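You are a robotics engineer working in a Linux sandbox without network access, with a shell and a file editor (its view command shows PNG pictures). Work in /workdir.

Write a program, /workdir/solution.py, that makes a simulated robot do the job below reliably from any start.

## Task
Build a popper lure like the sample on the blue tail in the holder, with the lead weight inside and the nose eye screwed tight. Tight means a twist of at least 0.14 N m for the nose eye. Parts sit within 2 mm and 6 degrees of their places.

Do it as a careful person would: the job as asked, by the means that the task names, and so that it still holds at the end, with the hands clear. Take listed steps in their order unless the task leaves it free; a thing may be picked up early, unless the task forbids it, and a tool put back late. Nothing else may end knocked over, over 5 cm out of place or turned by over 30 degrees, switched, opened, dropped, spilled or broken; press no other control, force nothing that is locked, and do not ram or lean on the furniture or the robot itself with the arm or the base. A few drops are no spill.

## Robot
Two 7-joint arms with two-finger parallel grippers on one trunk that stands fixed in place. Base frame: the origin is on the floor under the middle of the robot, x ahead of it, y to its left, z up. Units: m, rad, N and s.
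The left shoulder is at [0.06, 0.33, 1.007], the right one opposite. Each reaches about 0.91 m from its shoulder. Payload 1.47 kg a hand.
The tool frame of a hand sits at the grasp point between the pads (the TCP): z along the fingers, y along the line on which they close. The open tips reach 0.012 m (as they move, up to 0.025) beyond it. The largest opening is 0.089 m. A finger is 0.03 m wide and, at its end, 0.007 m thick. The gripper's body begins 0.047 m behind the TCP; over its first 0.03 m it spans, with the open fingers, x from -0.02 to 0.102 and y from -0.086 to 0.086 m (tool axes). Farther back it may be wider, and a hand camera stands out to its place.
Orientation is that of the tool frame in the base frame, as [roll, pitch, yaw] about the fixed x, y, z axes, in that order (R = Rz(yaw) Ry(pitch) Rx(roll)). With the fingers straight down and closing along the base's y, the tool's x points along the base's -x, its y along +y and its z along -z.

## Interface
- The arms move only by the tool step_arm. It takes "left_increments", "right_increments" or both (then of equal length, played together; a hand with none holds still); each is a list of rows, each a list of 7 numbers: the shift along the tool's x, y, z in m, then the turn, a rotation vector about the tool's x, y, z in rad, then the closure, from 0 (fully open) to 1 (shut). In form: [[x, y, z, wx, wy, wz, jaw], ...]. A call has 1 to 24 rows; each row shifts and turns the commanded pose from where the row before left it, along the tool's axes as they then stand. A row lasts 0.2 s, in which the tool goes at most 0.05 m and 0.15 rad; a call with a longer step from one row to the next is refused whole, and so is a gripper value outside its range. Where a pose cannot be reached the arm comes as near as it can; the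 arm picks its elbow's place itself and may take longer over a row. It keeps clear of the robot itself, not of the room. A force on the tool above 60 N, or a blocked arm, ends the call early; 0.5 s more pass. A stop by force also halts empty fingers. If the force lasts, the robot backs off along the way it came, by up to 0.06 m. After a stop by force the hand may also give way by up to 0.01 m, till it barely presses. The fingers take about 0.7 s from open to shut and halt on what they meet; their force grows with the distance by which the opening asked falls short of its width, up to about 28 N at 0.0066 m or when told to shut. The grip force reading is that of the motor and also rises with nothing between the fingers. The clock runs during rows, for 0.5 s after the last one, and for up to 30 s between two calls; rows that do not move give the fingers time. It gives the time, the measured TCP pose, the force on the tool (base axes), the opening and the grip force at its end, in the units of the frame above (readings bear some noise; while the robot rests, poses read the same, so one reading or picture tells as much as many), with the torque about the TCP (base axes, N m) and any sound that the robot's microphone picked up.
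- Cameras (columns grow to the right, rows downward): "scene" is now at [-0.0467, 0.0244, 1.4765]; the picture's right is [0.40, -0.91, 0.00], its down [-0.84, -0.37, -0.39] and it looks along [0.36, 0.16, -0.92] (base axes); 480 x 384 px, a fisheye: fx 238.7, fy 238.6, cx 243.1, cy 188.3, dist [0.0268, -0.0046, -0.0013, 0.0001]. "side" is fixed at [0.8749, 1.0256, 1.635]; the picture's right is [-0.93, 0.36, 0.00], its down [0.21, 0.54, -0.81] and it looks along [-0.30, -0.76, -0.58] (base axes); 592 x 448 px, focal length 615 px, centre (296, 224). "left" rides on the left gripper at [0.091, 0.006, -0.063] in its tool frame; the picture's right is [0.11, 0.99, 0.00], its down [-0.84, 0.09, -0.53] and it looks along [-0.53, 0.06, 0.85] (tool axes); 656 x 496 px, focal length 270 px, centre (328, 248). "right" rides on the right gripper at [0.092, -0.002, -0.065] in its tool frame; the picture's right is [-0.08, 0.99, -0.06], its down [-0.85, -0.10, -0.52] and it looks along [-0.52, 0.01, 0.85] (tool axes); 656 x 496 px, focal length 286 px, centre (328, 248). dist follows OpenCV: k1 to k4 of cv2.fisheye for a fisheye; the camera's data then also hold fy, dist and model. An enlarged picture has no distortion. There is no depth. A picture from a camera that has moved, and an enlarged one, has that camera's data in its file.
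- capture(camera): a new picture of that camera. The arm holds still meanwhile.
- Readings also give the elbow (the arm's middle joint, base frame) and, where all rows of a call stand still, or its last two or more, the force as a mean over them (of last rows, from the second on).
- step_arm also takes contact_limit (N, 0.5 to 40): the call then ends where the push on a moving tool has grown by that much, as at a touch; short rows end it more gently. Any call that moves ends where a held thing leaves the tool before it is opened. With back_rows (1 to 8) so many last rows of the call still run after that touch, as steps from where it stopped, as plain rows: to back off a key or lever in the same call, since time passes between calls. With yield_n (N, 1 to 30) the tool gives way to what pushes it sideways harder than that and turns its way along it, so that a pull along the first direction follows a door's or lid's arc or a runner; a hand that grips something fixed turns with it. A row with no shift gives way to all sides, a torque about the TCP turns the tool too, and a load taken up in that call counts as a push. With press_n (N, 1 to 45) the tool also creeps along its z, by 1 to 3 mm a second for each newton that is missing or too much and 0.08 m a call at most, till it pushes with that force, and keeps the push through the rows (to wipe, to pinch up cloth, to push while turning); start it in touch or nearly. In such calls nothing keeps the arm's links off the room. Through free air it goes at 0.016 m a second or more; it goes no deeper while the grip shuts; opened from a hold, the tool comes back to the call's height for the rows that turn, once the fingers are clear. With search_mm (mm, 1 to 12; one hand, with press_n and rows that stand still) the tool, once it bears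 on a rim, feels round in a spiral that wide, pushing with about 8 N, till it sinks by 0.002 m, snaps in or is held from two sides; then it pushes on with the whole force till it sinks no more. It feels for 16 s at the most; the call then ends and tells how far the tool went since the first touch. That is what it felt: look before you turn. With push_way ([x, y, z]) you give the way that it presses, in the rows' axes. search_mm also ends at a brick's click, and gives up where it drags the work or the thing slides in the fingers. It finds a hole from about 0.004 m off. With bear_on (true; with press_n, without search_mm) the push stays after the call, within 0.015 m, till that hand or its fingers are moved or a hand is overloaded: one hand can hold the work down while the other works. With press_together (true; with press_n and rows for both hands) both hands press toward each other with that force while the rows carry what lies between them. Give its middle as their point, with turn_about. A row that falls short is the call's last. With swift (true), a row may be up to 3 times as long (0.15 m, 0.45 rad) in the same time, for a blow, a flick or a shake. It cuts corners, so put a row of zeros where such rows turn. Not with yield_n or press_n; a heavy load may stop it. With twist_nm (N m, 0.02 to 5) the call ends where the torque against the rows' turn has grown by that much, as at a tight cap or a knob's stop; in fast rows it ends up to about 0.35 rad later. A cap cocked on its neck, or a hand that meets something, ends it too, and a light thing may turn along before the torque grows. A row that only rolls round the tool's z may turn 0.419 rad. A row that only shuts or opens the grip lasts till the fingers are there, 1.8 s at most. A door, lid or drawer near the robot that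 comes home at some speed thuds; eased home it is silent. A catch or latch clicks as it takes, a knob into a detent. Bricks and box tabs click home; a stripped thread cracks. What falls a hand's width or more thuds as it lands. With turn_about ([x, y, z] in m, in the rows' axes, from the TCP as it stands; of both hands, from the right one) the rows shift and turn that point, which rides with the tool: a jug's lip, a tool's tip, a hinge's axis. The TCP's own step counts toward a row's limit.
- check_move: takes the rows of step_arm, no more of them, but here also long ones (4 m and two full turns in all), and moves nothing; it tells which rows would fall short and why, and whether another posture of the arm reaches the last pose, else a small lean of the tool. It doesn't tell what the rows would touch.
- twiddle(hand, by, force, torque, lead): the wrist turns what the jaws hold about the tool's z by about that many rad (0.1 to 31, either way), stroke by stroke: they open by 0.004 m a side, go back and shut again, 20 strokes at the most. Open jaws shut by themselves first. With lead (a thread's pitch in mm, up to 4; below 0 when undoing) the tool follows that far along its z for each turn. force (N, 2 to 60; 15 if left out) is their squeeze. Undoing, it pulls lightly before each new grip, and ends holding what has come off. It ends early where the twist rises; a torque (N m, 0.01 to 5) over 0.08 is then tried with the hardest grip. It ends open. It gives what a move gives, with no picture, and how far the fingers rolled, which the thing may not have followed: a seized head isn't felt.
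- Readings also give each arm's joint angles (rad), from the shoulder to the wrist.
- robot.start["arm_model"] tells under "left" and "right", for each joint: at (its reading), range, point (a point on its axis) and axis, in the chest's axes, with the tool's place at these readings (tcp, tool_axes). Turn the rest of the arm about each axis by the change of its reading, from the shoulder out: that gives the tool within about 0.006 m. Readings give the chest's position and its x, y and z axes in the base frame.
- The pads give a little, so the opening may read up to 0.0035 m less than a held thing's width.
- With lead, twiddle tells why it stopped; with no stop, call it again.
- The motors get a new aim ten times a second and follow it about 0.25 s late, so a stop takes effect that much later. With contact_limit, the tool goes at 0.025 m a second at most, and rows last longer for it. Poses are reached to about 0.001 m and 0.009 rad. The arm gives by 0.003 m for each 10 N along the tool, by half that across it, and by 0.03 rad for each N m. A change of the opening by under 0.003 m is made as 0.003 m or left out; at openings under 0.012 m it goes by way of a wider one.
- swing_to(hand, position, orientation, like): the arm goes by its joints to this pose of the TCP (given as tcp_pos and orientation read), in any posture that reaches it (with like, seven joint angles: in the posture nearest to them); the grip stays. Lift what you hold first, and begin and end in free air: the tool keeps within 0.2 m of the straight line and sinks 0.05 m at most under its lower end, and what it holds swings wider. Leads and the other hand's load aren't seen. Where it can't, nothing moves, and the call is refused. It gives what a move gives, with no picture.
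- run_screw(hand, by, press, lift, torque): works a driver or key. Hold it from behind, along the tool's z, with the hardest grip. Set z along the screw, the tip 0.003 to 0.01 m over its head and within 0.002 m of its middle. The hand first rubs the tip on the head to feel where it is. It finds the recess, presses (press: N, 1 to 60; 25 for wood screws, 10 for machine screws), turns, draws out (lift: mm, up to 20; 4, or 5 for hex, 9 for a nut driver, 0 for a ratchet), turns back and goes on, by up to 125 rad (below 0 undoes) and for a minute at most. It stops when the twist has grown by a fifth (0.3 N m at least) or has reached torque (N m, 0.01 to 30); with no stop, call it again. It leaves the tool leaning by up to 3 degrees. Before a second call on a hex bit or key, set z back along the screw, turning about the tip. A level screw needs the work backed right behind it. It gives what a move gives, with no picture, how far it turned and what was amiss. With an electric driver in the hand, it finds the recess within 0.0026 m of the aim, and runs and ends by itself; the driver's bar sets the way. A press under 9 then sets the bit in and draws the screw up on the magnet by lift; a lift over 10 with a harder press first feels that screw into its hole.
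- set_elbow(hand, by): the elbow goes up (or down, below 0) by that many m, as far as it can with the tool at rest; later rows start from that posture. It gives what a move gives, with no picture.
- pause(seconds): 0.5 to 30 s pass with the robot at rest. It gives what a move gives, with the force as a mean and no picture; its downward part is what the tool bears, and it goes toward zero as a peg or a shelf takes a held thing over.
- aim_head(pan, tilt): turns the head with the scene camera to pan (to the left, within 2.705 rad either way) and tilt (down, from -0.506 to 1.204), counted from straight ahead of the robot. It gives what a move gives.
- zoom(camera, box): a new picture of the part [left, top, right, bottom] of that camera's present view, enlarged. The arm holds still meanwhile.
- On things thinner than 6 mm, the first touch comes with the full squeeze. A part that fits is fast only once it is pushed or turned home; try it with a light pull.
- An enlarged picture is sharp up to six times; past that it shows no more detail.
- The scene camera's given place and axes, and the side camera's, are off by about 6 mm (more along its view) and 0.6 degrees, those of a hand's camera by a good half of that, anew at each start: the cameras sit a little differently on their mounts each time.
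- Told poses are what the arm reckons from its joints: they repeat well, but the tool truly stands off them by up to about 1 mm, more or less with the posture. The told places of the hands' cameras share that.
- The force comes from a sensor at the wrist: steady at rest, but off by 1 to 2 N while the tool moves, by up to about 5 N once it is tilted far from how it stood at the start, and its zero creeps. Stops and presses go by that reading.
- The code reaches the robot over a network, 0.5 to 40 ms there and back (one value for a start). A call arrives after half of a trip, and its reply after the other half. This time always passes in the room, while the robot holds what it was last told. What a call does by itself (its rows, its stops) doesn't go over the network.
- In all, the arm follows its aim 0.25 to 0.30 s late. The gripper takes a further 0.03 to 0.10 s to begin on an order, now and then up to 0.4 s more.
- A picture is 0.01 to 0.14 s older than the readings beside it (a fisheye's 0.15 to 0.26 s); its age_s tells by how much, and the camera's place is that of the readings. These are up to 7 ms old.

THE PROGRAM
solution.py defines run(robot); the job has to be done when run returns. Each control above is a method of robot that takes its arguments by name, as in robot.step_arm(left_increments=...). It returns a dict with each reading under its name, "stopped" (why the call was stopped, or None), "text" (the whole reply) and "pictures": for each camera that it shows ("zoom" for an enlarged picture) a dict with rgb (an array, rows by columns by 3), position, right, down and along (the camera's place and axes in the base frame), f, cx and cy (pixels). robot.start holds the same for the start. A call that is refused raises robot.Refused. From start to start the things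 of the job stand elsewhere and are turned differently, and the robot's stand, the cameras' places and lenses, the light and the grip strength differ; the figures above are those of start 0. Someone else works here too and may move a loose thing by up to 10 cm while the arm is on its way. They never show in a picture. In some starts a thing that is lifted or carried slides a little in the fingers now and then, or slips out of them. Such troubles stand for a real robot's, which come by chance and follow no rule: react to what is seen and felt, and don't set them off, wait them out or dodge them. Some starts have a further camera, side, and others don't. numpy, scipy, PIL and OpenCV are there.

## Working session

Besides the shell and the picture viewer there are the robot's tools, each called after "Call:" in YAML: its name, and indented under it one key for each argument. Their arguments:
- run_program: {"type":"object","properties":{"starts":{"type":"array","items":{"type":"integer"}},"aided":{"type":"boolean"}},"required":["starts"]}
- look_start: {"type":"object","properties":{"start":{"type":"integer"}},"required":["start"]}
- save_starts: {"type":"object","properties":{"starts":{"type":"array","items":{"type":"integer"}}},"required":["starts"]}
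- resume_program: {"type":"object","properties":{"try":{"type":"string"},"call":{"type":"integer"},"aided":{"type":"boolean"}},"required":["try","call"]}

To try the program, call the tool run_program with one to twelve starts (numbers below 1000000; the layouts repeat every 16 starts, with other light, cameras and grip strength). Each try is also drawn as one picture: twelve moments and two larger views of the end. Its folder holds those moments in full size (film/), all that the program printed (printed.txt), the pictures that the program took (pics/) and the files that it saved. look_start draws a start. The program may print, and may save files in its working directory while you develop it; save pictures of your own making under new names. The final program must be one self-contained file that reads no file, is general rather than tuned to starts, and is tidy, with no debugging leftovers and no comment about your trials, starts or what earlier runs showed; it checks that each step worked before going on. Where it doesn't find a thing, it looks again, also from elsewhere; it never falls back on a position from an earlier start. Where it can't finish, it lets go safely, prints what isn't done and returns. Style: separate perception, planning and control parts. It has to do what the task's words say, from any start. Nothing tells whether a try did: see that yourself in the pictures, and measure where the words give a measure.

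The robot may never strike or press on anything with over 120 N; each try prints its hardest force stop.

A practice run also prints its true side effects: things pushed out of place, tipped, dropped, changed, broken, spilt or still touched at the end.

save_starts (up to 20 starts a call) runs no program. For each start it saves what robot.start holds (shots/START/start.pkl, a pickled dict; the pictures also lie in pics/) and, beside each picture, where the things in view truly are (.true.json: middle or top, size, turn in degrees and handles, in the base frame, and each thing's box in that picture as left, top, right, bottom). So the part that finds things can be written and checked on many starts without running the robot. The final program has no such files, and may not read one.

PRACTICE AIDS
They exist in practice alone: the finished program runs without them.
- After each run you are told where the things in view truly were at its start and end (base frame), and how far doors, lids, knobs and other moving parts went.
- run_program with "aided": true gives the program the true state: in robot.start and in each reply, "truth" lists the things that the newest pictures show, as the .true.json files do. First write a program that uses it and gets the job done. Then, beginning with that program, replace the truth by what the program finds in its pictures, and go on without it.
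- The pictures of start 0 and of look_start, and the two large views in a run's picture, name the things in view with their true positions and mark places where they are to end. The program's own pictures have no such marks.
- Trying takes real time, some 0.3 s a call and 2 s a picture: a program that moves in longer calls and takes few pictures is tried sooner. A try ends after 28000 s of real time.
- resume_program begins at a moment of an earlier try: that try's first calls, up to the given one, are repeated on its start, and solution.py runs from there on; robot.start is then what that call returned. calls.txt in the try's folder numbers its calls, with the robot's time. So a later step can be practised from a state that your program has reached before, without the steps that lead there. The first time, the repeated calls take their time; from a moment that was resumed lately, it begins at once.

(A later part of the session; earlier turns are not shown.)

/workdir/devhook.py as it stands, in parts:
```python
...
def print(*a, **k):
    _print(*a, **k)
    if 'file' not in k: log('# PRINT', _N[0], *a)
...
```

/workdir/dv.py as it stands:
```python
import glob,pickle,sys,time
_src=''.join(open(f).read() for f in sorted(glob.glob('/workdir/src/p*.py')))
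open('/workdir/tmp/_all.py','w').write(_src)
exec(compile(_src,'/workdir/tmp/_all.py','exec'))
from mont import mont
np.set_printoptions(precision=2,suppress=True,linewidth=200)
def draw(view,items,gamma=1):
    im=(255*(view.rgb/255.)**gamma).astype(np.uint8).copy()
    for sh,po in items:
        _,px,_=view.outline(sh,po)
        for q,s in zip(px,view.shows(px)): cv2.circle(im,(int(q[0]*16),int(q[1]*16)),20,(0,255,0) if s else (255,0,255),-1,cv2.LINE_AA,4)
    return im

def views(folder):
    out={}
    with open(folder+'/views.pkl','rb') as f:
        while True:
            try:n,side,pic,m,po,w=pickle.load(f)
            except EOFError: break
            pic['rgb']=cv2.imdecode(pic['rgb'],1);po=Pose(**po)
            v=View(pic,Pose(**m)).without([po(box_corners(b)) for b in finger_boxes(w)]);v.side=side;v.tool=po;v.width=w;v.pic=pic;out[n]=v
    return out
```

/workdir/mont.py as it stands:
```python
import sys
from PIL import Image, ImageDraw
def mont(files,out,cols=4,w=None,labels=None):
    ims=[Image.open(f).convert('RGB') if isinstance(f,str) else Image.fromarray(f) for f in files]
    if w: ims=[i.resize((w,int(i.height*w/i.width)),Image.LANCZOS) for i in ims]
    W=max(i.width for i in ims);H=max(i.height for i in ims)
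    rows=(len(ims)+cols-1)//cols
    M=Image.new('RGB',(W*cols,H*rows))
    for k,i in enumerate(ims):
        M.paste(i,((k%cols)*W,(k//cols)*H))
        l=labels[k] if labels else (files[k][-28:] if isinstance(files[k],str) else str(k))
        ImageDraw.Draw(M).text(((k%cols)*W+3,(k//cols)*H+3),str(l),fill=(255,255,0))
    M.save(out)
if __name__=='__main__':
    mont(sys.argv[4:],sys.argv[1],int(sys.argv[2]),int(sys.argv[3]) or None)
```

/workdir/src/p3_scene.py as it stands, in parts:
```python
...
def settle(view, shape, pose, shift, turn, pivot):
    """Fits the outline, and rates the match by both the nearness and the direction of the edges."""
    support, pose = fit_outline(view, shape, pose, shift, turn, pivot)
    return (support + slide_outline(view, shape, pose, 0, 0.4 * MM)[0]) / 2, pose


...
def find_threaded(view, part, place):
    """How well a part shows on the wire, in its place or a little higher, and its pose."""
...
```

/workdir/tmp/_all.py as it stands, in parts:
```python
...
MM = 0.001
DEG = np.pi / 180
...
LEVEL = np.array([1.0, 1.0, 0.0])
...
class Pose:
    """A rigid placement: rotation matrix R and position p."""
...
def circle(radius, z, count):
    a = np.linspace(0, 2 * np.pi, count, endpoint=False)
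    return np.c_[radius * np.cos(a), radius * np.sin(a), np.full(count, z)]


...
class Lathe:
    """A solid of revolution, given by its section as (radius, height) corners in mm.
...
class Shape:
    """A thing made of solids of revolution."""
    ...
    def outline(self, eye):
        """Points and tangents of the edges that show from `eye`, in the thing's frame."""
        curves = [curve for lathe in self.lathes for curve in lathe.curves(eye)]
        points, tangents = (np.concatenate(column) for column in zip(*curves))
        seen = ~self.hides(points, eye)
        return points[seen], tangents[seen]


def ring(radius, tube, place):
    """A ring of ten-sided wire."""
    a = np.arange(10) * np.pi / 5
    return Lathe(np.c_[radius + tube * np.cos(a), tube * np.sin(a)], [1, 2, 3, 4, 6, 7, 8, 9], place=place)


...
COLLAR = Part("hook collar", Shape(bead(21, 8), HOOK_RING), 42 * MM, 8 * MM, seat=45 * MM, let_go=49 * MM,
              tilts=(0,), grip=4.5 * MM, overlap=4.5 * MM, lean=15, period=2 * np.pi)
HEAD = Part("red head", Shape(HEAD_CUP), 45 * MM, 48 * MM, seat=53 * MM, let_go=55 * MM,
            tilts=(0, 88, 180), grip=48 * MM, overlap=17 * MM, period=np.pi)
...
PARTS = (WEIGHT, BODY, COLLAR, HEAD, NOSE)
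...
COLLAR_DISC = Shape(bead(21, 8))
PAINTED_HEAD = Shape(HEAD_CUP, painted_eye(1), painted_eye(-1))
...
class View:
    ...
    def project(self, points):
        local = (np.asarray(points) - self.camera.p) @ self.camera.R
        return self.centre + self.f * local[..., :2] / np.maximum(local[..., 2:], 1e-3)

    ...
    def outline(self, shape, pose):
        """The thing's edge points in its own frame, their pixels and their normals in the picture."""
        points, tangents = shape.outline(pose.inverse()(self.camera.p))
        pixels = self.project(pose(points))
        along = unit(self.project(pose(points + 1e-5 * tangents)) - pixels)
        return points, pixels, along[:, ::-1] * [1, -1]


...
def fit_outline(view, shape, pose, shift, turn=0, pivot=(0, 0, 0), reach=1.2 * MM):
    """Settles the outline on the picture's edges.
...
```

```bash
cd /workdir; grep "^#" runs/015_start112/log.txt | grep -v "find_resting.*6.283" | cut -c1-210 | head -75; tail -1 runs/015_start112/log.txt; tail -1 runs/015_start113/log.txt
```

```text
# 6 confirm_tail v6 P([690.8 129.5 860. ] yaw0.0 tilt0.0) => P([685.9 127.7 872.4] yaw0.0 tilt0.0) 0.1s
# 11 sight_wire v10 v11 P([685.9 127.7 872.4] yaw0.0 tilt0.0) => [[v10, [686.3 127.4 871.8]], [v11, [685.9 128.2 971.8]]] 0.1s
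# 17 sight_wire v16 v17 P([685.9 127.7 872.4] yaw0.0 tilt0.0) => [[v16, [688.4 124.3 872.9]], [v17, [688.5 125.  972.9]]] 0.1s
# 23 sight_wire v22 v23 P([685.9 127.7 872.4] yaw0.0 tilt0.0) => [[v22, [686.7 127.3 873.5]], [v23, [686.2 128.  973.5]]] 0.1s
# 29 sight_wire v28 v29 P([685.9 127.7 872.4] yaw0.0 tilt0.0) => [[v28, [684.1 128.6 872.2]], [v29, [683.4 129.  972.2]]] 0.1s
# 35 sight_wire v34 v35 P([685.9 127.7 872.4] yaw0.0 tilt0.0) => [[v34, [686.  129.  873.7]], [v35, [685.4 129.4 973.7]]] 0.1s
# 35 solve_mount => [P([ 5.1  0.3 -4.4] yaw-0.1 tilt0.3), [683.9 124.4 976.2]] 0.0s
# 35 holder_yaw => -1.555 0.5s
# 39 find_sample v39 P([683.9 124.4 876.2] yaw-89.1 tilt0.0) => P([781.9 157.4 832.8] yaw-8.9 tilt90.0) 0.5s
# 44 identify v44 red head [731.9 312.6 827.2] 0.803 => [0.834, P([731.9 312.3 803.2] yaw0.0 tilt0.0)] 0.4s
# 45 identify v45 white body [620.5  39.1 825.7] 0.803 => [0.947, P([620.4  39.2 803.2] yaw0.0 tilt0.0)] 0.3s
# 46 identify v46 hook collar [643.5 349.2 807.2] 0.803 => [0.569, P([643.5 348.7 803.2] yaw174.2 tilt0.0)] 0.4s
# 47 identify v47 hook collar [ 598.9 -107.7  807.2] 0.803 => [0.165, P([ 598.7 -107.6  803.2] yaw-95.4 tilt0.0)] 0.4s
# 48 identify v48 hook collar [561.2 247.2 807.2] 0.803 => [0.243, P([561.  247.  803.2] yaw170.1 tilt0.0)] 0.4s
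# 49 identify v49 lead weight [562.1 244.7 813.2] 0.803 => [0.802, P([561.9 244.7 803.2] yaw0.0 tilt0.0)] 0.3s
# 50 identify v50 nose eye [631.6 174.8 807.9] 0.803 => [0.720, P([618.9 184.5 810.7] yaw55.0 tilt100.0)] 0.5s
# 50 transfer  lead weight => T(L P([558.7 246.6 838.8] yaw-30.0 tilt142.0) -> P([680.3 125.3 908.8] yaw-14.1 tilt142.0) wire=True) 0.7s
# 54 find_resting v54 lead weight P([561.9 244.7 803.2] yaw0.0 tilt0.0) 0.008 => [0.723, P([561.7 245.4 803.2] yaw0.0 tilt0.0)] 0.1s
# 56 lower => 0.000 0.0s
# 62 find_held v62 lead weight P([667.2 128.7 994.2] yaw15.9 tilt0.2) [-243.3 -970.    -0.3] => [0.586, P([667.4 128.4 988.9] yaw15.9 tilt0.7)] 0.3s
# 63 find_tip v63 [683.9 124.4 976.2] => [1.000, [683.7 124.8 976.2]] 0.0s
# 65 lower => 0.000 0.0s
# 66 lower => 0.000 0.0s
# 72 find_threaded v72 lead weight P([683.9 124.4 865.2] yaw-89.1 tilt0.0) => [0.570, P([683.9 124.9 865.3] yaw-89.1 tilt0.0)] 0.1s
# 72 transfer  white body => T(L P([619.2  39.8 859.9] yaw-30.0 tilt155.0) -> P([682.6 124.8 934.9] yaw-14.1 tilt155.0) wire=True) 0.7s
# 77 find_resting v77 white body P([620.4  39.2 803.2] yaw0.0 tilt0.0) 0.008 => [0.941, P([620.4  39.5 803.2] yaw0.0 tilt0.0)] 0.1s
# 79 lower => 0.000 0.0s
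# 85 find_held v85 white body P([654.1 132.2 994.9] yaw16.0 tilt0.0) [-242.  -970.3   -3.3] => [0.762, P([654.1 131.8 995. ] yaw16.0 tilt0.1)] 0.4s
# 86 find_tip v86 [683.9 124.4 976.2] => [1.000, [683.8 124.9 976.2]] 0.0s
# 88 lower => 0.000 0.0s
# 89 lower => 0.000 0.0s
# 95 find_threaded v95 white body P([683.9 124.4 876.2] yaw-89.1 tilt0.0) => [0.777, P([683.4 124.5 876.5] yaw-89.1 tilt0.1)] 0.1s
# 95 transfer  hook collar => T(L P([649.2 349.7 829.1] yaw9.2 tilt170.0) -> P([689.5 123.  951.1] yaw-14.1 tilt170.0) wire=True) 0.4s
# 100 find_resting v100 hook collar P([643.5 348.7 803.2] yaw174.2 tilt0.0) 0.008 => [0.621, P([644.3 349.7 803.2] yaw174.5 tilt0.0)] 0.1s
# 102 lower => 0.000 0.0s
# 108 find_held v108 hook collar P([653.9 131.4 994.3] yaw151.0 tilt0.1) [-243.5 -969.9   -0.4] => [0.533, P([653.3 132.1 995.4] yaw150.8 tilt0.7)] 0.6s
# 109 find_tip v109 [683.9 124.4 976.2] => [0.962, [683.7 124.7 976.2]] 0.0s
# 111 lower => 0.000 0.0s
# 112 lower => 0.000 0.0s
# 118 find_threaded v118 hook collar P([683.9 124.4 921.2] yaw-89.1 tilt0.0) => [0.492, P([683.4 124.2 921.1] yaw151.4 tilt0.4)] 1.1s
# 122 lower => 0.000 0.0s
# 125 lower => 0.000 0.0s
# 131 find_threaded v131 hook collar P([683.9 124.4 921.2] yaw-89.1 tilt0.0) => [0.628, P([682.9 124.3 921.9] yaw-115.2 tilt0.9)] 1.1s
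# 135 lower => 0.000 0.0s
# 138 lower => 0.000 0.0s
# 144 find_threaded v144 hook collar P([683.9 124.4 921.2] yaw-89.1 tilt0.0) => [0.651, P([682.7 124.2 922.1] yaw-89.9 tilt0.9)] 1.2s
# 148 lower => 0.000 0.0s
# 151 lower => 0.000 0.0s
# 157 find_threaded v157 hook collar P([683.9 124.4 921.2] yaw-89.1 tilt0.0) => [0.626, P([683.3 124.4 922.2] yaw-83.4 tilt0.8)] 1.1s
# 161 lower => 0.000 0.0s
# 164 lower => 0.000 0.0s
# PRINT 165 Setback with the hook collar: it does not stay in its place.
# 170 find_threaded v170 hook collar P([683.9 124.4 921.2] yaw-89.1 tilt0.0) => [0.501, P([683.7 124.5 921.5] yaw-84.2 tilt0.6)] 1.2s
# 174 lower => 0.000 0.0s
# 177 lower => 0.000 0.0s
# 183 find_threaded v183 hook collar P([683.9 124.4 921.2] yaw-89.1 tilt0.0) => [0.612, P([683.3 124.6 922.3] yaw-84.1 tilt0.8)] 1.2s
# 187 lower => 0.000 0.0s
# 190 lower => 0.000 0.0s
# 196 find_threaded v196 hook collar P([683.9 124.4 921.2] yaw-89.1 tilt0.0) => [0.580, P([683.5 124.8 922.1] yaw-83.1 tilt0.8)] 1.1s
# 200 lower => 0.000 0.0s
# 203 lower => 0.000 0.0s
# 209 find_threaded v209 hook collar P([683.9 124.4 921.2] yaw-89.1 tilt0.0) => [0.565, P([683.5 124.8 921.9] yaw-84.1 tilt0.7)] 1.1s
# 213 lower => 0.000 0.0s
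# 216 lower => 0.000 0.0s
# PRINT 217 Setback with the hook collar: it does not stay in its place.
# 222 find_threaded v222 hook collar P([683.9 124.4 921.2] yaw-89.1 tilt0.0) => [0.569, P([683.4 124.5 922.1] yaw-84.3 tilt0.8)] 1.1s
# 226 lower => 0.000 0.0s
# 229 lower => 0.000 0.0s
# 235 find_threaded v235 hook collar P([683.9 124.4 921.2] yaw-89.1 tilt0.0) => [0.573, P([683.5 124.6 921.9] yaw-83.7 tilt0.8)] 1.1s
# 239 lower => 0.000 0.0s
# 242 lower => 0.000 0.0s
# 248 find_threaded v248 hook collar P([683.9 124.4 921.2] yaw-89.1 tilt0.0) => [0.597, P([683.2 124.6 922.2] yaw-85.1 tilt0.7)] 1.1s
# 252 lower => 0.000 0.0s
# 255 lower => 0.000 0.0s
# 261 find_threaded v261 hook collar P([683.9 124.4 921.2] yaw-89.1 tilt0.0) => [0.589, P([683.4 124.9 922. ] yaw-84.8 tilt0.8)] 1.1s
# real time 845 s
# real time 635 s
```

```bash
cd /workdir && for n in 122 123 124 125 126 135 136 137 148 149 150 151 161 162 163 164 174 175; do grep "^$n " runs/015_start112/log.txt | cut -c1-200; done; grep "^#" runs/015_start112/log.txt | grep  "red head" | grep -v "find_resting.*6.283\|identify" | cut -c1-210 | head -12; echo; grep "^#" runs/015_start113/log.txt | grep -v "find_resting.*6.283\|identify\|lower => 0.000" | cut -c1-200 | sed -n '7,50p'
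```

```text
122 t156.9 step_ l 12 rows [-32.4   0.   44.5   0.    0.    0. ] {'contact_limit': 4} -> p [683.1 125.7 947.3] F [0.2, -0.4, 0.2] T [0.07, 0.03, 0.0] w53.6 g 0.1  
123 t158.7 step_ l 2 rows [0. 0. 0. 0. 0. 0.]  -> p [683.1 125.8 948.5] F [0.2, -0.2, 0.0] T [0.02, 0.01, -0.01] w42.0 g 27.2  
124 t162.6 step_ l 17 rows [    1.3     2.9    -1.5   923.3     0.  -1270.8]  -> p [682.6 124.3 950.7] F [0.2, 0.1, -0.5] T [-0.01, 0.02, 0.0] w41.6 g 27.5  
125 t163.4 step_ l 1 rows [-1.1  0.   1.5  0.   0.   0. ] {'contact_limit': 4} -> p [682.5 123.6 948.4] F [0.4, 0.1, -0.4] T [0.01, 0.04, 0.01] w41.6 g 27.2  
126 t164.5 step_ l 2 rows [0. 0. 0. 0. 0. 0.]  -> p [682.5 123.6 948.4] F [0.2, 0.0, -0.2] T [0.01, 0.02, 0.01] w54.0 g 0.1  
135 t180.1 step_ l 12 rows [-32.4   0.   44.5   0.    0.    0. ] {'contact_limit': 4} -> p [682.4 124.9 951. ] F [-0.4, -0.9, 3.3] T [-0.08, 0.08, 0.01] w54.0 g 1.0  
136 t182.1 step_ l 2 rows [0. 0. 0. 0. 0. 0.]  -> p [682.6 124.7 953.3] F [-0.5, -1.1, 5.1] T [-0.13, 0.12, -0.01] w42.8 g 28.1  
137 t183.8 step_ l 6 rows [   1.2    0.9   -1.6  283.4    0.  -390. ]  -> p [682.5 123.8 953.1] F [-0.4, -0.5, 3.1] T [-0.08, 0.04, -0.03] w42.8 g 27.4  
148 t200.8 step_ l 11 rows [-32.3   0.   44.5   0.    0.    0. ] {'contact_limit': 4} -> p [682.1 125.1 949. ] F [0.1, 0.0, 0.0] T [-0.01, 0.01, -0.01] w54.0 g 0.1  
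149 t202.5 step_ l 2 rows [0. 0. 0. 0. 0. 0.]  -> p [682.3 124.7 949.9] F [0.2, 0.0, 2.4] T [0.0, 0.03, 0.0] w42.4 g 27.6  
150 t203.5 step_ l 2 rows [  1.1   0.1  -1.7  24.2   0.  -33.4]  -> p [681.9 124.7 950.6] F [0.1, 0.0, -0.6] T [-0.01, 0.0, -0.01] w42.4 g 28.0  
151 t204.3 step_ l 1 rows [-1.7  0.   2.4  0.   0.   0. ] {'contact_limit': 4} -> p [682.5 124.7 949.7] F [0.2, 0.2, 2.0] T [-0.04, 0.04, -0.03] w42.4 g 28.1  
161 t220.6 step_ l 12 rows [-32.3   0.   44.5   0.    0.    0. ] {'contact_limit': 4} -> p [682.3 125.2 948.6] F [0.4, 0.1, 0.0] T [-0.02, 0.05, -0.02] w54.0 g 0.0  
162 t222.0 step_ l 2 rows [0. 0. 0. 0. 0. 0.]  -> p [682.1 125.  949.8] F [0.4, -0.2, 0.0] T [0.0, 0.05, 0.0] w42.4 g 28.1  
163 t223.0 step_ l 2 rows [  1.2  -0.1  -1.6 -43.2   0.   59.5]  -> p [681.9 124.8 951.3] F [0.6, -0.4, -0.3] T [0.04, 0.07, 0.01] w42.4 g 28.2  
164 t223.7 step_ l 1 rows [-1.8  0.   2.4  0.   0.   0. ] {'contact_limit': 4} -> p [682.  125.  949.6] F [0.5, -0.1, 2.0] T [-0.01, 0.02, 0.0] w42.4 g 27.5  
174 t240.0 step_ l 11 rows [-32.3   0.   44.5   0.    0.    0. ] {'contact_limit': 4} -> p [682.4 125.  948.2] F [0.3, 0.0, 0.1] T [0.0, 0.05, -0.01] w54.0 g 0.0  
175 t241.7 step_ l 2 rows [0. 0. 0. 0. 0. 0.]  -> p [682.4 124.7 948.7] F [0.3, -0.2, 0.2] T [0.0, 0.06, 0.0] w42.4 g 28.1  
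# 401 transfer  red head => T(L P([730.  312.7 860.6] yaw-0.0 tilt155.0) -> P([682.  124.9 988.6] yaw-14.1 tilt155.0) wire=True) 0.8s
# 405 find_resting v405 red head P([732.  312.7 803.2] yaw0.0 tilt0.0) 0.008 => [0.798, P([732.1 312.8 803.2] yaw0.0 tilt0.0)] 0.1s
# 413 find_held v413 red head P([652.5 133.  993.9] yaw-13.9 tilt0.1) [-242.2 -970.2    1.4] => [0.716, P([652.1 132.2 993.5] yaw-13.9 tilt0.1)] 0.5s
# 423 find_threaded v423 red head P([683.9 124.4 929.2] yaw-89.1 tilt0.0) => [0.084, P([683.7 124.9 929.5] yaw101.0 tilt0.0)] 0.2s
# 428 find_threaded v428 red head P([683.9 124.4 929.2] yaw-89.1 tilt0.0) => [0.090, P([683.7 124.3 929.5] yaw101.0 tilt0.0)] 0.2s
# 433 find_threaded v433 red head P([683.9 124.4 929.2] yaw-89.1 tilt0.0) => [0.082, P([684.  124.9 929.5] yaw99.8 tilt0.0)] 0.2s
# PRINT 433 Setback with the red head: it is not on the wire.
# PRINT 469 Setback with the red head: it was not found.
# PRINT 504 Setback with the red head: it was not found.
# PRINT 540 Setback with the red head: it was not found.
# PRINT 576 Setback with the red head: it was not found.
# PRINT 612 Setback with the red head: it was not found.

# 35 solve_mount => [P([4.7 2.6 4. ] yaw-0.2 tilt0.2), [696.5  41.9 966.9]] 0.0s
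# 35 holder_yaw => 1.590 0.5s
# 39 find_sample v39 P([696.5  41.9 866.9] yaw-88.9 tilt0.0) => P([793.   61.  822.8] yaw5.8 tilt90.0) 0.5s
# 50 transfer  lead weight => T(L P([699.9 149.6 829.6] yaw-15.0 tilt142.0) -> P([693.3  43.7 899.6] yaw-28.9 tilt142.0) wire=True) 1.3s
# 54 find_resting v54 lead weight P([703.5 148.7 793.9] yaw0.0 tilt0.0) 0.008 => [0.619, P([703.4 148.  793.9] yaw0.0 tilt0.0)] 0.1s
# PRINT 57 Setback with the lead weight: the fingers did not get hold of it.
# 62 find_sample v62 P([696.5  41.9 866.9] yaw-88.9 tilt0.0) => P([792.5  60.1 823.9] yaw5.7 tilt90.0) 0.5s
# 73 transfer  lead weight => T(L P([775.3 174.6 828.4] yaw-75.0 tilt130.0) -> P([688.8  41.8 898.4] yaw1.1 tilt130.0) wire=True) 0.3s
# 77 find_resting v77 lead weight P([777.3 167.1 793.9] yaw0.0 tilt0.0) 0.008 => [0.698, P([777.  166.2 793.9] yaw0.0 tilt0.0)] 0.1s
# 85 find_held v85 lead weight P([679.5  41.5 984.6] yaw75.9 tilt0.1) [  16.2 -999.9    2.3] => [0.643, P([679.4  41.3 984.3] yaw75.9 tilt0.2)] 0.3s
# 86 find_tip v86 [696.5  41.9 966.9] => [1.000, [696.3  41.9 966.9]] 0.0s
# 95 find_threaded v95 lead weight P([696.5  41.9 855.9] yaw-88.9 tilt0.0) => [0.619, P([696.6  41.9 855.9] yaw-88.9 tilt0.1)] 0.0s
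# 95 transfer  white body => T(L P([635.5 185.  850.7] yaw-15.0 tilt155.0) -> P([695.3  42.6 925.7] yaw-28.9 tilt155.0) wire=True) 0.7s
# 100 find_resting v100 white body P([636.9 184.7 793.9] yaw0.0 tilt0.0) 0.008 => [0.936, P([637.2 184.4 793.9] yaw0.0 tilt0.0)] 0.1s
# 108 find_held v108 white body P([669.3  57.2 984.7] yaw-13.8 tilt0.1) [-480.7 -876.9   -3.3] => [0.763, P([669.2  57.6 984.8] yaw-13.8 tilt0.1)] 0.4s
# 109 find_tip v109 [696.5  41.9 966.9] => [1.000, [696.7  42.1 966.9]] 0.0s
# 118 find_threaded v118 white body P([696.5  41.9 866.9] yaw-88.9 tilt0.0) => [0.797, P([696.4  42.2 867.2] yaw-88.9 tilt0.1)] 0.1s
# 118 transfer  hook collar => T(L P([623.9  93.7 821.3] yaw19.7 tilt155.0) -> P([698.2  41.  943.3] yaw-28.9 tilt155.0) wire=True) 0.3s
# 123 find_resting v123 hook collar P([622.1  93.1 793.9] yaw-100.3 tilt0.0) 0.008 => [0.606, P([622.7  93.2 793.9] yaw-101.0 tilt0.0)] 0.1s
# 131 find_held v131 hook collar P([669.8  56.7 985.6] yaw-148.8 tilt0.1) [-481.1 -876.7   -2.4] => [0.560, P([669.4  56.6 986.1] yaw-148.6 tilt1.3)] 0.6s
# 132 find_tip v132 [696.5  41.9 966.9] => [1.000, [696.7  41.8 966.9]] 0.0s
# 141 find_threaded v141 hook collar P([696.5  41.9 911.9] yaw-88.9 tilt0.0) => [0.582, P([695.5  42.1 912.9] yaw-150.0 tilt0.6)] 1.2s
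# 154 find_threaded v154 hook collar P([696.5  41.9 911.9] yaw-88.9 tilt0.0) => [0.530, P([696.4  42.1 912.3] yaw-88.4 tilt0.8)] 1.2s
# 154 transfer  red head => T(L P([588.3  -8.1 851.3] yaw-30.0 tilt155.0) -> P([694.8  42.9 979.3] yaw-28.9 tilt155.0) wire=True) 0.7s
# 159 find_resting v159 red head P([590.   -9.1 793.9] yaw0.0 tilt0.0) 0.008 => [0.780, P([590.1  -9.6 793.9] yaw0.0 tilt0.0)] 0.1s
# 167 find_held v167 red head P([668.3  57.7 985. ] yaw1.2 tilt0.2) [-480.6 -876.9    5.1] => [0.712, P([668.3  57.8 985. ] yaw1.2 tilt0.1)] 0.5s
# 168 find_tip v168 [696.5  41.9 966.9] => [1.000, [696.7  41.9 966.9]] 0.0s
# 177 find_threaded v177 red head P([696.5  41.9 919.9] yaw-88.9 tilt0.0) => [0.561, P([697.   41.4 919.9] yaw62.9 tilt0.0)] 0.3s
# 190 find_threaded v190 red head P([696.5  41.9 919.9] yaw-88.9 tilt0.0) => [0.569, P([696.9  42.1 920.2] yaw93.0 tilt0.0)] 0.3s
# 190 transfer  nose eye => T(R P([584.  -86.  819.2] yaw-11.1 tilt180.0) -> P([677.2  30.3 988.4] yaw-148.9 tilt80.0) wire=True) 0.2s
# 197 sight_wire v196 v197 P([696.5  41.9 866.9] yaw-88.9 tilt0.0) => None 0.1s
# 203 sight_wire v202 v203 P([696.5  41.9 866.9] yaw-88.9 tilt0.0) => None 0.1s
# 209 sight_wire v208 v209 P([696.5  41.9 866.9] yaw-88.9 tilt0.0) => None 0.1s
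# 215 sight_wire v214 v215 P([696.5  41.9 866.9] yaw-88.9 tilt0.0) => None 0.1s
# 221 sight_wire v220 v221 P([696.5  41.9 866.9] yaw-88.9 tilt0.0) => None 0.1s
# 227 sight_wire v226 v227 P([696.5  41.9 866.9] yaw-88.9 tilt0.0) => [[v226, [693.7  43.9 864.7]], [v227, [692.7  44.4 964.7]]] 0.1s
# 233 sight_wire v232 v233 P([696.5  41.9 866.9] yaw-88.9 tilt0.0) => None 0.1s
# 239 sight_wire v238 v239 P([696.5  41.9 866.9] yaw-88.9 tilt0.0) => None 0.1s
# PRINT 239 Setback with the nose eye: the wire was not seen well enough.
# 243 find_sample v243 P([696.5  41.9 866.9] yaw-88.9 tilt0.0) => P([787.7  63.8 815.6] yaw5.8 tilt90.0) 0.5s
# 256 find_sample v256 P([696.5  41.9 866.9] yaw-88.9 tilt0.0) => P([787.3  64.2 815.4] yaw5.8 tilt90.0) 0.5s
# 266 transfer  nose eye => T(R P([580.1 -79.7 819.2] yaw-10.6 tilt180.0) -> P([677.2  30.3 988.4] yaw-148.9 tilt80.0) wire=True) 0.2s
# 271 sight_wire v270 v271 P([696.5  41.9 866.9] yaw-88.9 tilt0.0) => None 0.1s
# 277 sight_wire v276 v277 P([696.5  41.9 866.9] yaw-88.9 tilt0.0) => None 0.1s
```

```bash
cd /workdir && cat >> dv.py <<'E'


def fits(folder,V=None):
    V=V or views(folder);out=[]
    with open(folder+'/fits.pkl','rb') as f:
        while True:
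            try:name,a=pickle.load(f)
            except EOFError: break
            out.append((name,[V[x] if k=='view' else Pose(**x) if k=='pose' else PARTS[x] if k=='part' else x for k,x in a]))
    return out
E
cat > tmp/s.py <<'E'
import sys;sys.path.insert(0,'/workdir')
from dv import *
L=[]
for r,ns in(('015_start112',(423,157,144,62,72)),('015_start113',(190,177,154,131))):
    for name,a in fits('runs/'+r):
        if a[0].n in ns:
            m,p=globals()[name](*a);print(r,a[0].n,m,p.yaw/DEG);L.append(draw(a[0],[(PAINTED_HEAD if a[1] is HEAD else a[1].shape,p)]))
mont(L,'tmp/a.png',3,656)
E
python3 tmp/s.py
```

```text
Traceback (most recent call last):
  File "/workdir/tmp/s.py", line 6, in <module>
    if a[0].n in ns:
       ^^^^^^
AttributeError: 'View' object has no attribute 'n'
```

View /workdir/tmp/a.png

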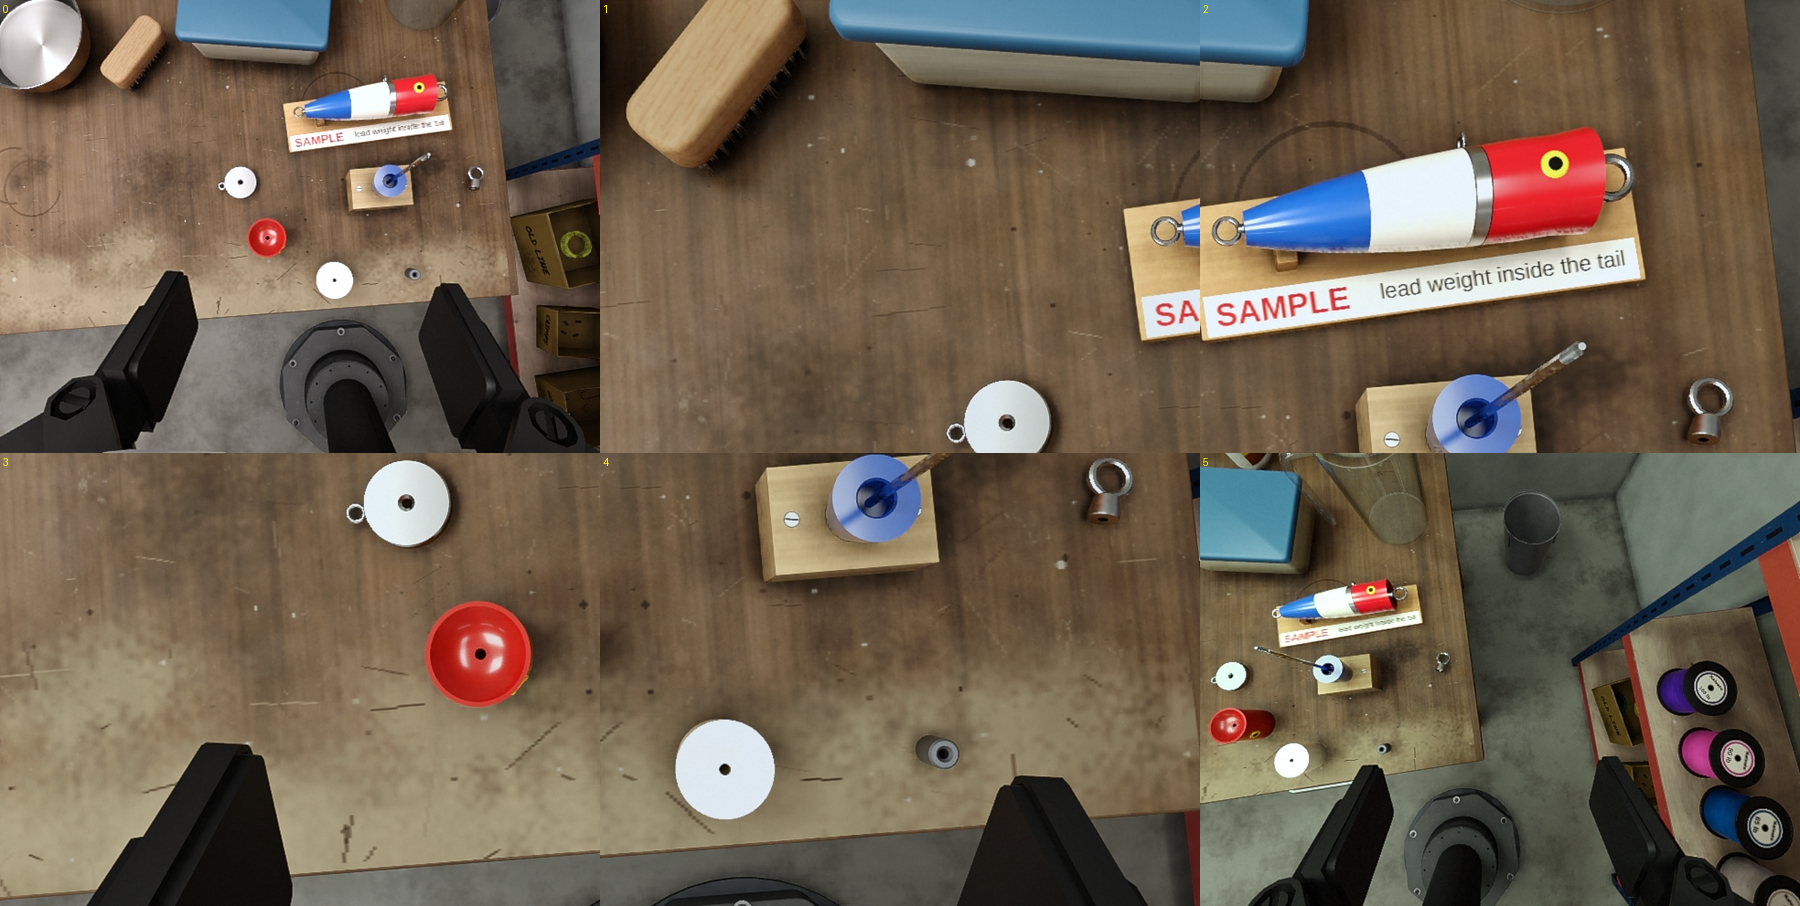

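```bash
cd /workdir && sed -i 's/v.side=side;/v.n=n;v.side=side;/' dv.py && python3 tmp/s.py
```

```text
015_start112 62 0.586093197211534 15.943723346706781
015_start112 72 0.5703109440050627 -89.08249113589336
015_start112 144 0.6508533557256062 -89.94634951307674
015_start112 157 0.6264532294486138 -83.37224529556732
015_start112 423 0.08447279195069324 100.99999999999999
015_start113 131 0.559888470353315 -148.57829855808887
015_start113 154 0.5298167580052426 -88.41548564981117
015_start113 177 0.5607539140624269 62.85690086312786
015_start113 190 0.5693698055674199 92.98146298328238
```

View /workdir/tmp/a.png

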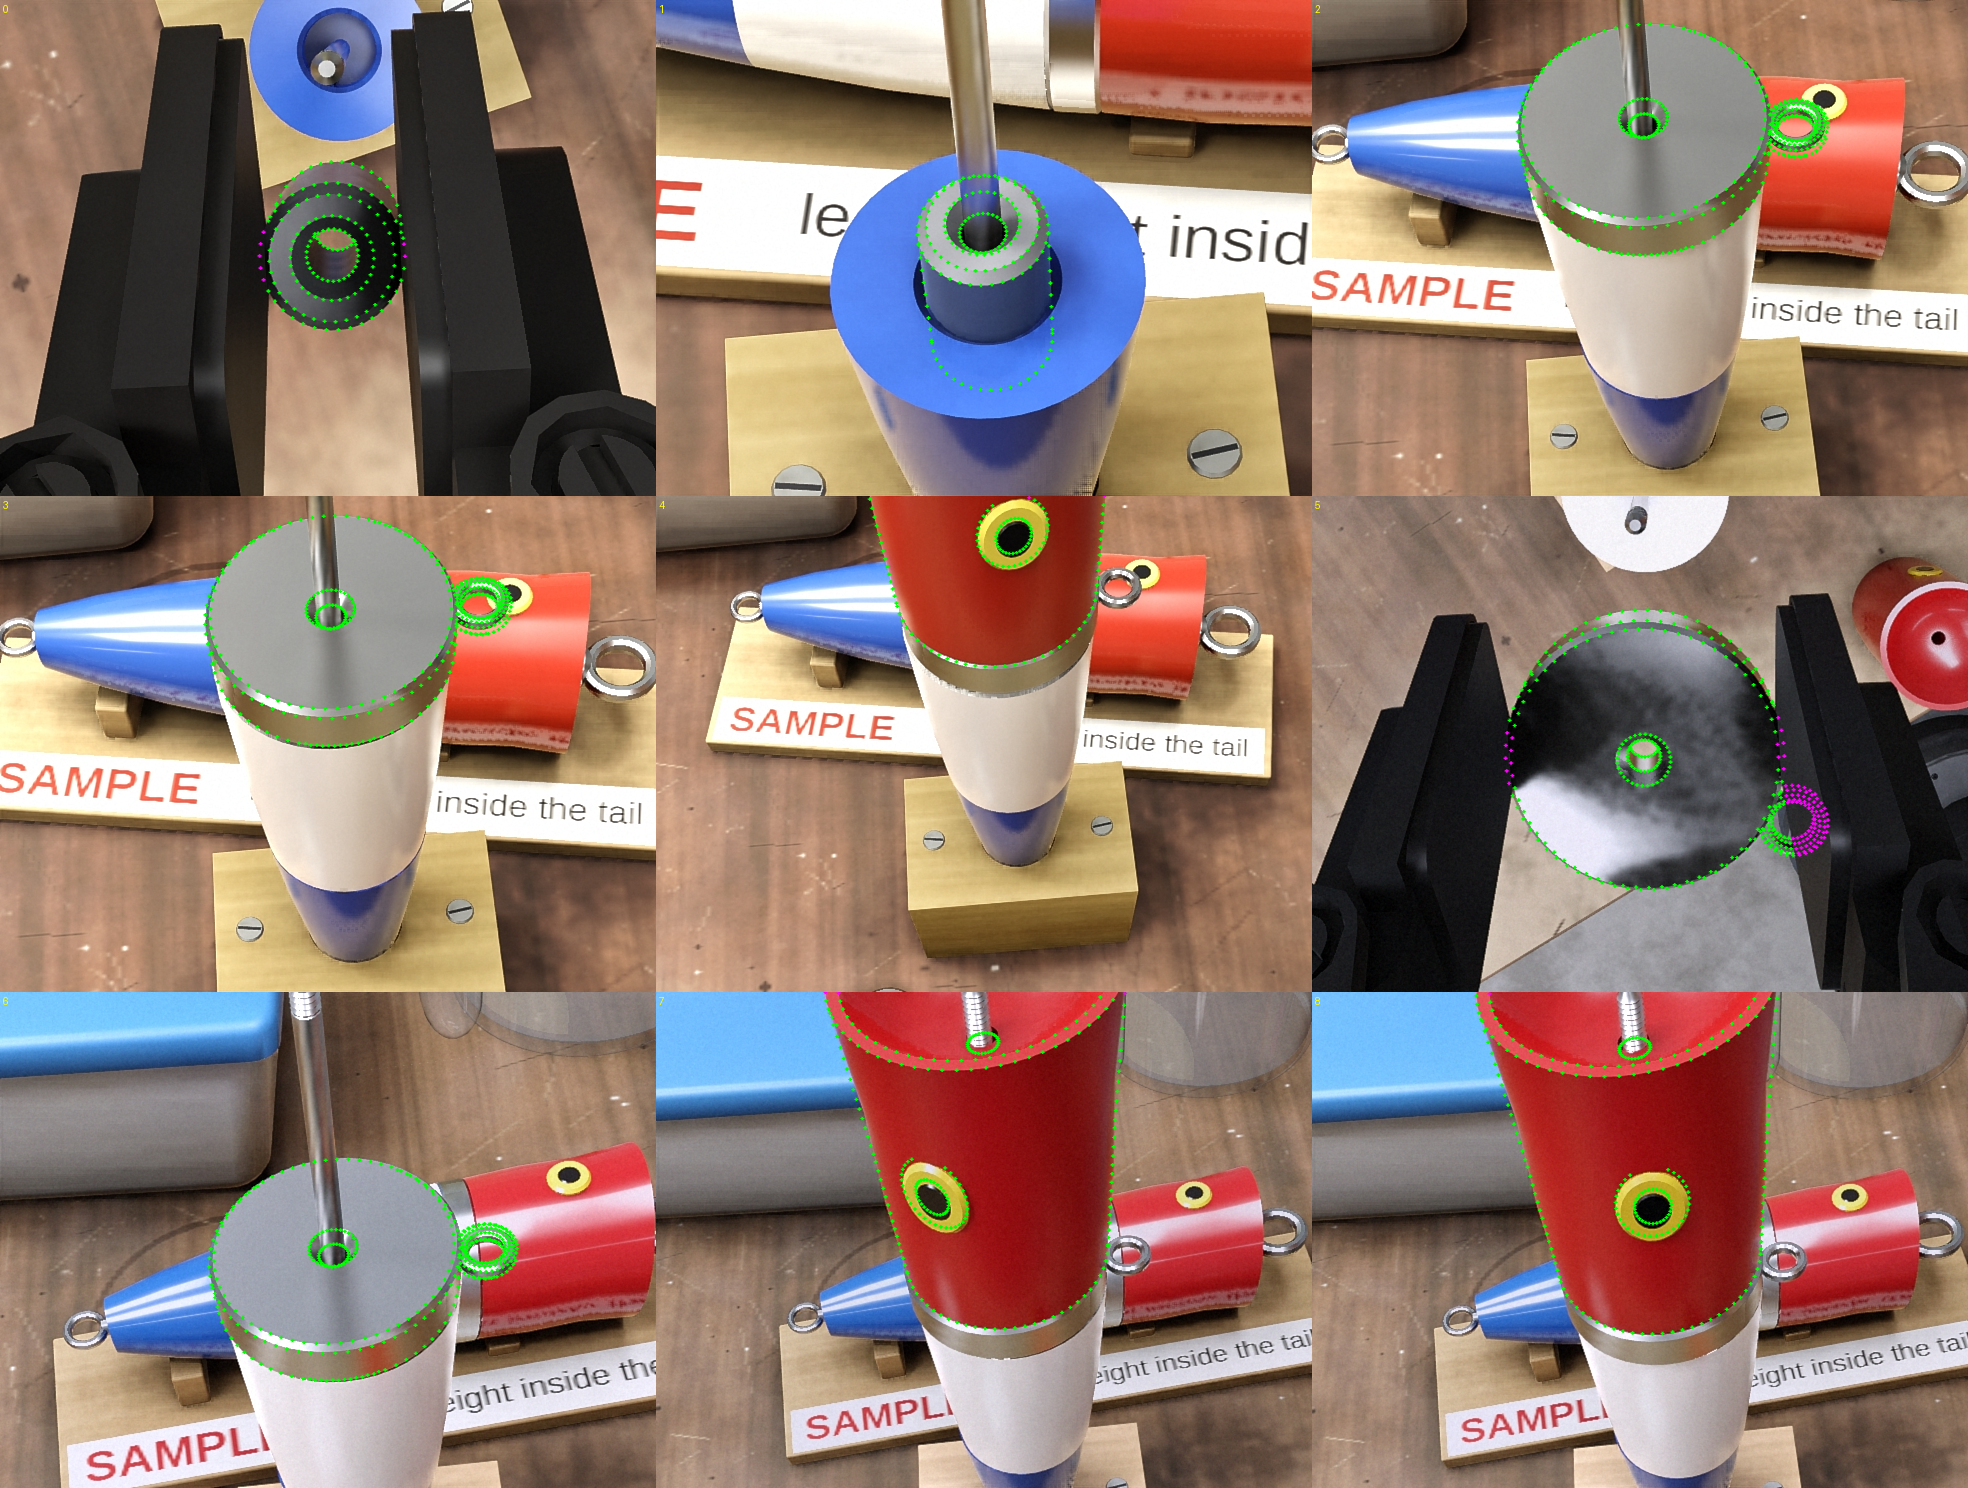

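```bash
cd /workdir && cat > tmp/s.py <<'E'
import sys;sys.path.insert(0,'/workdir')
from dv import *
L=[]
for r,ns in(('015_start112',(118,131,144,157,170,261)),('015_start113',(141,154))):
    for name,a in fits('runs/'+r):
        if a[0].n in ns:
            v=a[0];m,p=find_threaded(*a);_,p=fit_outline(v,COLLAR_DISC,p,2*MM,.01*LEVEL)
            c=v.project(p([.0255,0,.004]));k=6;M=np.array([[k,0,300-k*c[0]],[0,k,230-k*c[1]]])
            im=cv2.warpAffine(v.rgb,M,(600,460),flags=cv2.INTER_CUBIC)
            for q in np.r_[v.project(p(circle(.0043,.004,40)+[.0255,0,0])),v.outline(COLLAR_DISC,p)[1]]: cv2.circle(im,tuple((M@[*q,1]).astype(int).tolist()),2,(0,255,0),-1)
            L.append(im);print(v.n,p.yaw/DEG,p.p*1e3,p.axis/DEG)
mont(L,'tmp/a.png',4,500)
E
python3 tmp/s.py
```

```text
118 151.44875402361734 [681.68 124.44 922.72] [-0.64 -0.01 57.29]
131 -115.20725477658767 [682.04 124.18 922.68] [-0.7  -0.04 57.29]
144 -89.94691766589756 [682.03 124.09 922.74] [-0.65 -0.13 57.29]
157 -83.37248707124327 [682.8  124.35 922.64] [-0.66 -0.18 57.29]
170 -84.20407665917423 [682.68 124.37 922.72] [-0.55 -0.25 57.29]
261 -84.75904664707775 [682.83 124.74 922.58] [-0.69 -0.14 57.29]
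141 -150.0180102371877 [695.01  42.06 913.23] [-0.59 -0.11 57.29]
154 -88.41591814511929 [695.08  41.78 913.52] [-0.57 -0.31 57.29]
```

View /workdir/tmp/a.png

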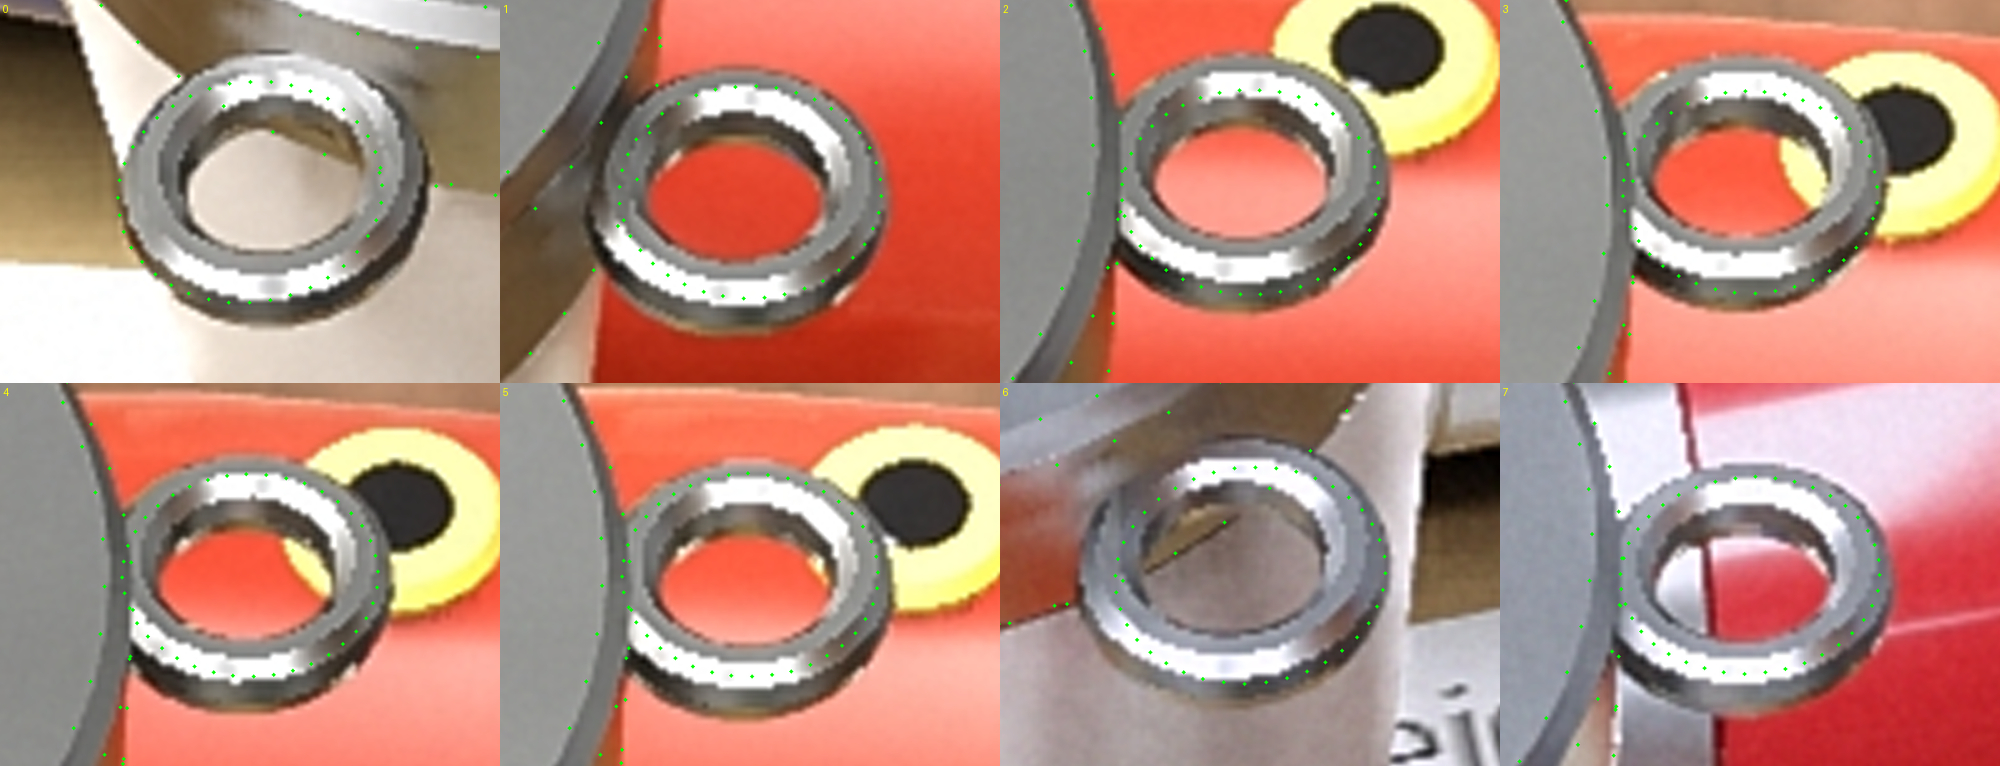

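```bash
cd /workdir && cat > tmp/s.py <<'E'
import sys;sys.path.insert(0,'/workdir')
from dv import *
D=[]
for r in('015_start112','015_start113'):
    for name,a in fits('runs/'+r):
        if a[1] is COLLAR and a[0].n<200 and (name in('find_threaded','find_held') or name=='find_resting' and len(a)==4):
            D.append((a[0],globals()[name](*a)[1]))
def mk(ch,c,R,t,cs):
    lower=[(2.5,cs),(2.5+cs,0),(21-ch,0),(21,ch)]
    return Shape(Lathe(lower+[(r,8-z) for r,z in lower[::-1]],range(8),[3]),ring(R,t,Pose([c*MM,0,4*MM])))
def sc(x):
    sh=mk(*x);o=[settle(v,sh,p,2*MM,[.02,.02,.1],COLLAR.middle) for v,p in D];return np.mean([m for m,_ in o]),[round(q.p[2]*1e3,1) for _,q in o]
x=[.8,25.1,4.2,1.3,1.5];b=sc(x)[0];print(sc([1,25.5,4.3,1.2,1.5]),b)
for it in range(3):
  for i in range(5):
    for d in(.1,-.1):
        while True:
            y=list(x);y[i]+=d;s=sc(y)[0]
            if s>b:x,b=y,s
            else:break
print(x,sc(x))
E
python3 tmp/s.py | sed 's/np.float64//g'
```

```text
((0.6071187397227473), [(804.5), (995.3), (922.7), (922.6), (922.6), (922.3), (922.1), (922.4), (922.4), (794.6), (986.2), (913.2), (912.4)]) 0.6608454569478796
[0.9, 25.200000000000003, 4.000000000000001, 1.0999999999999999, 1.6] ((0.7238081455341342), [(804.9), (995.3), (922.5), (922.6), (922.7), (922.6), (922.6), (922.7), (922.7), (795.6), (986.2), (913.0), (913.4)])
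```

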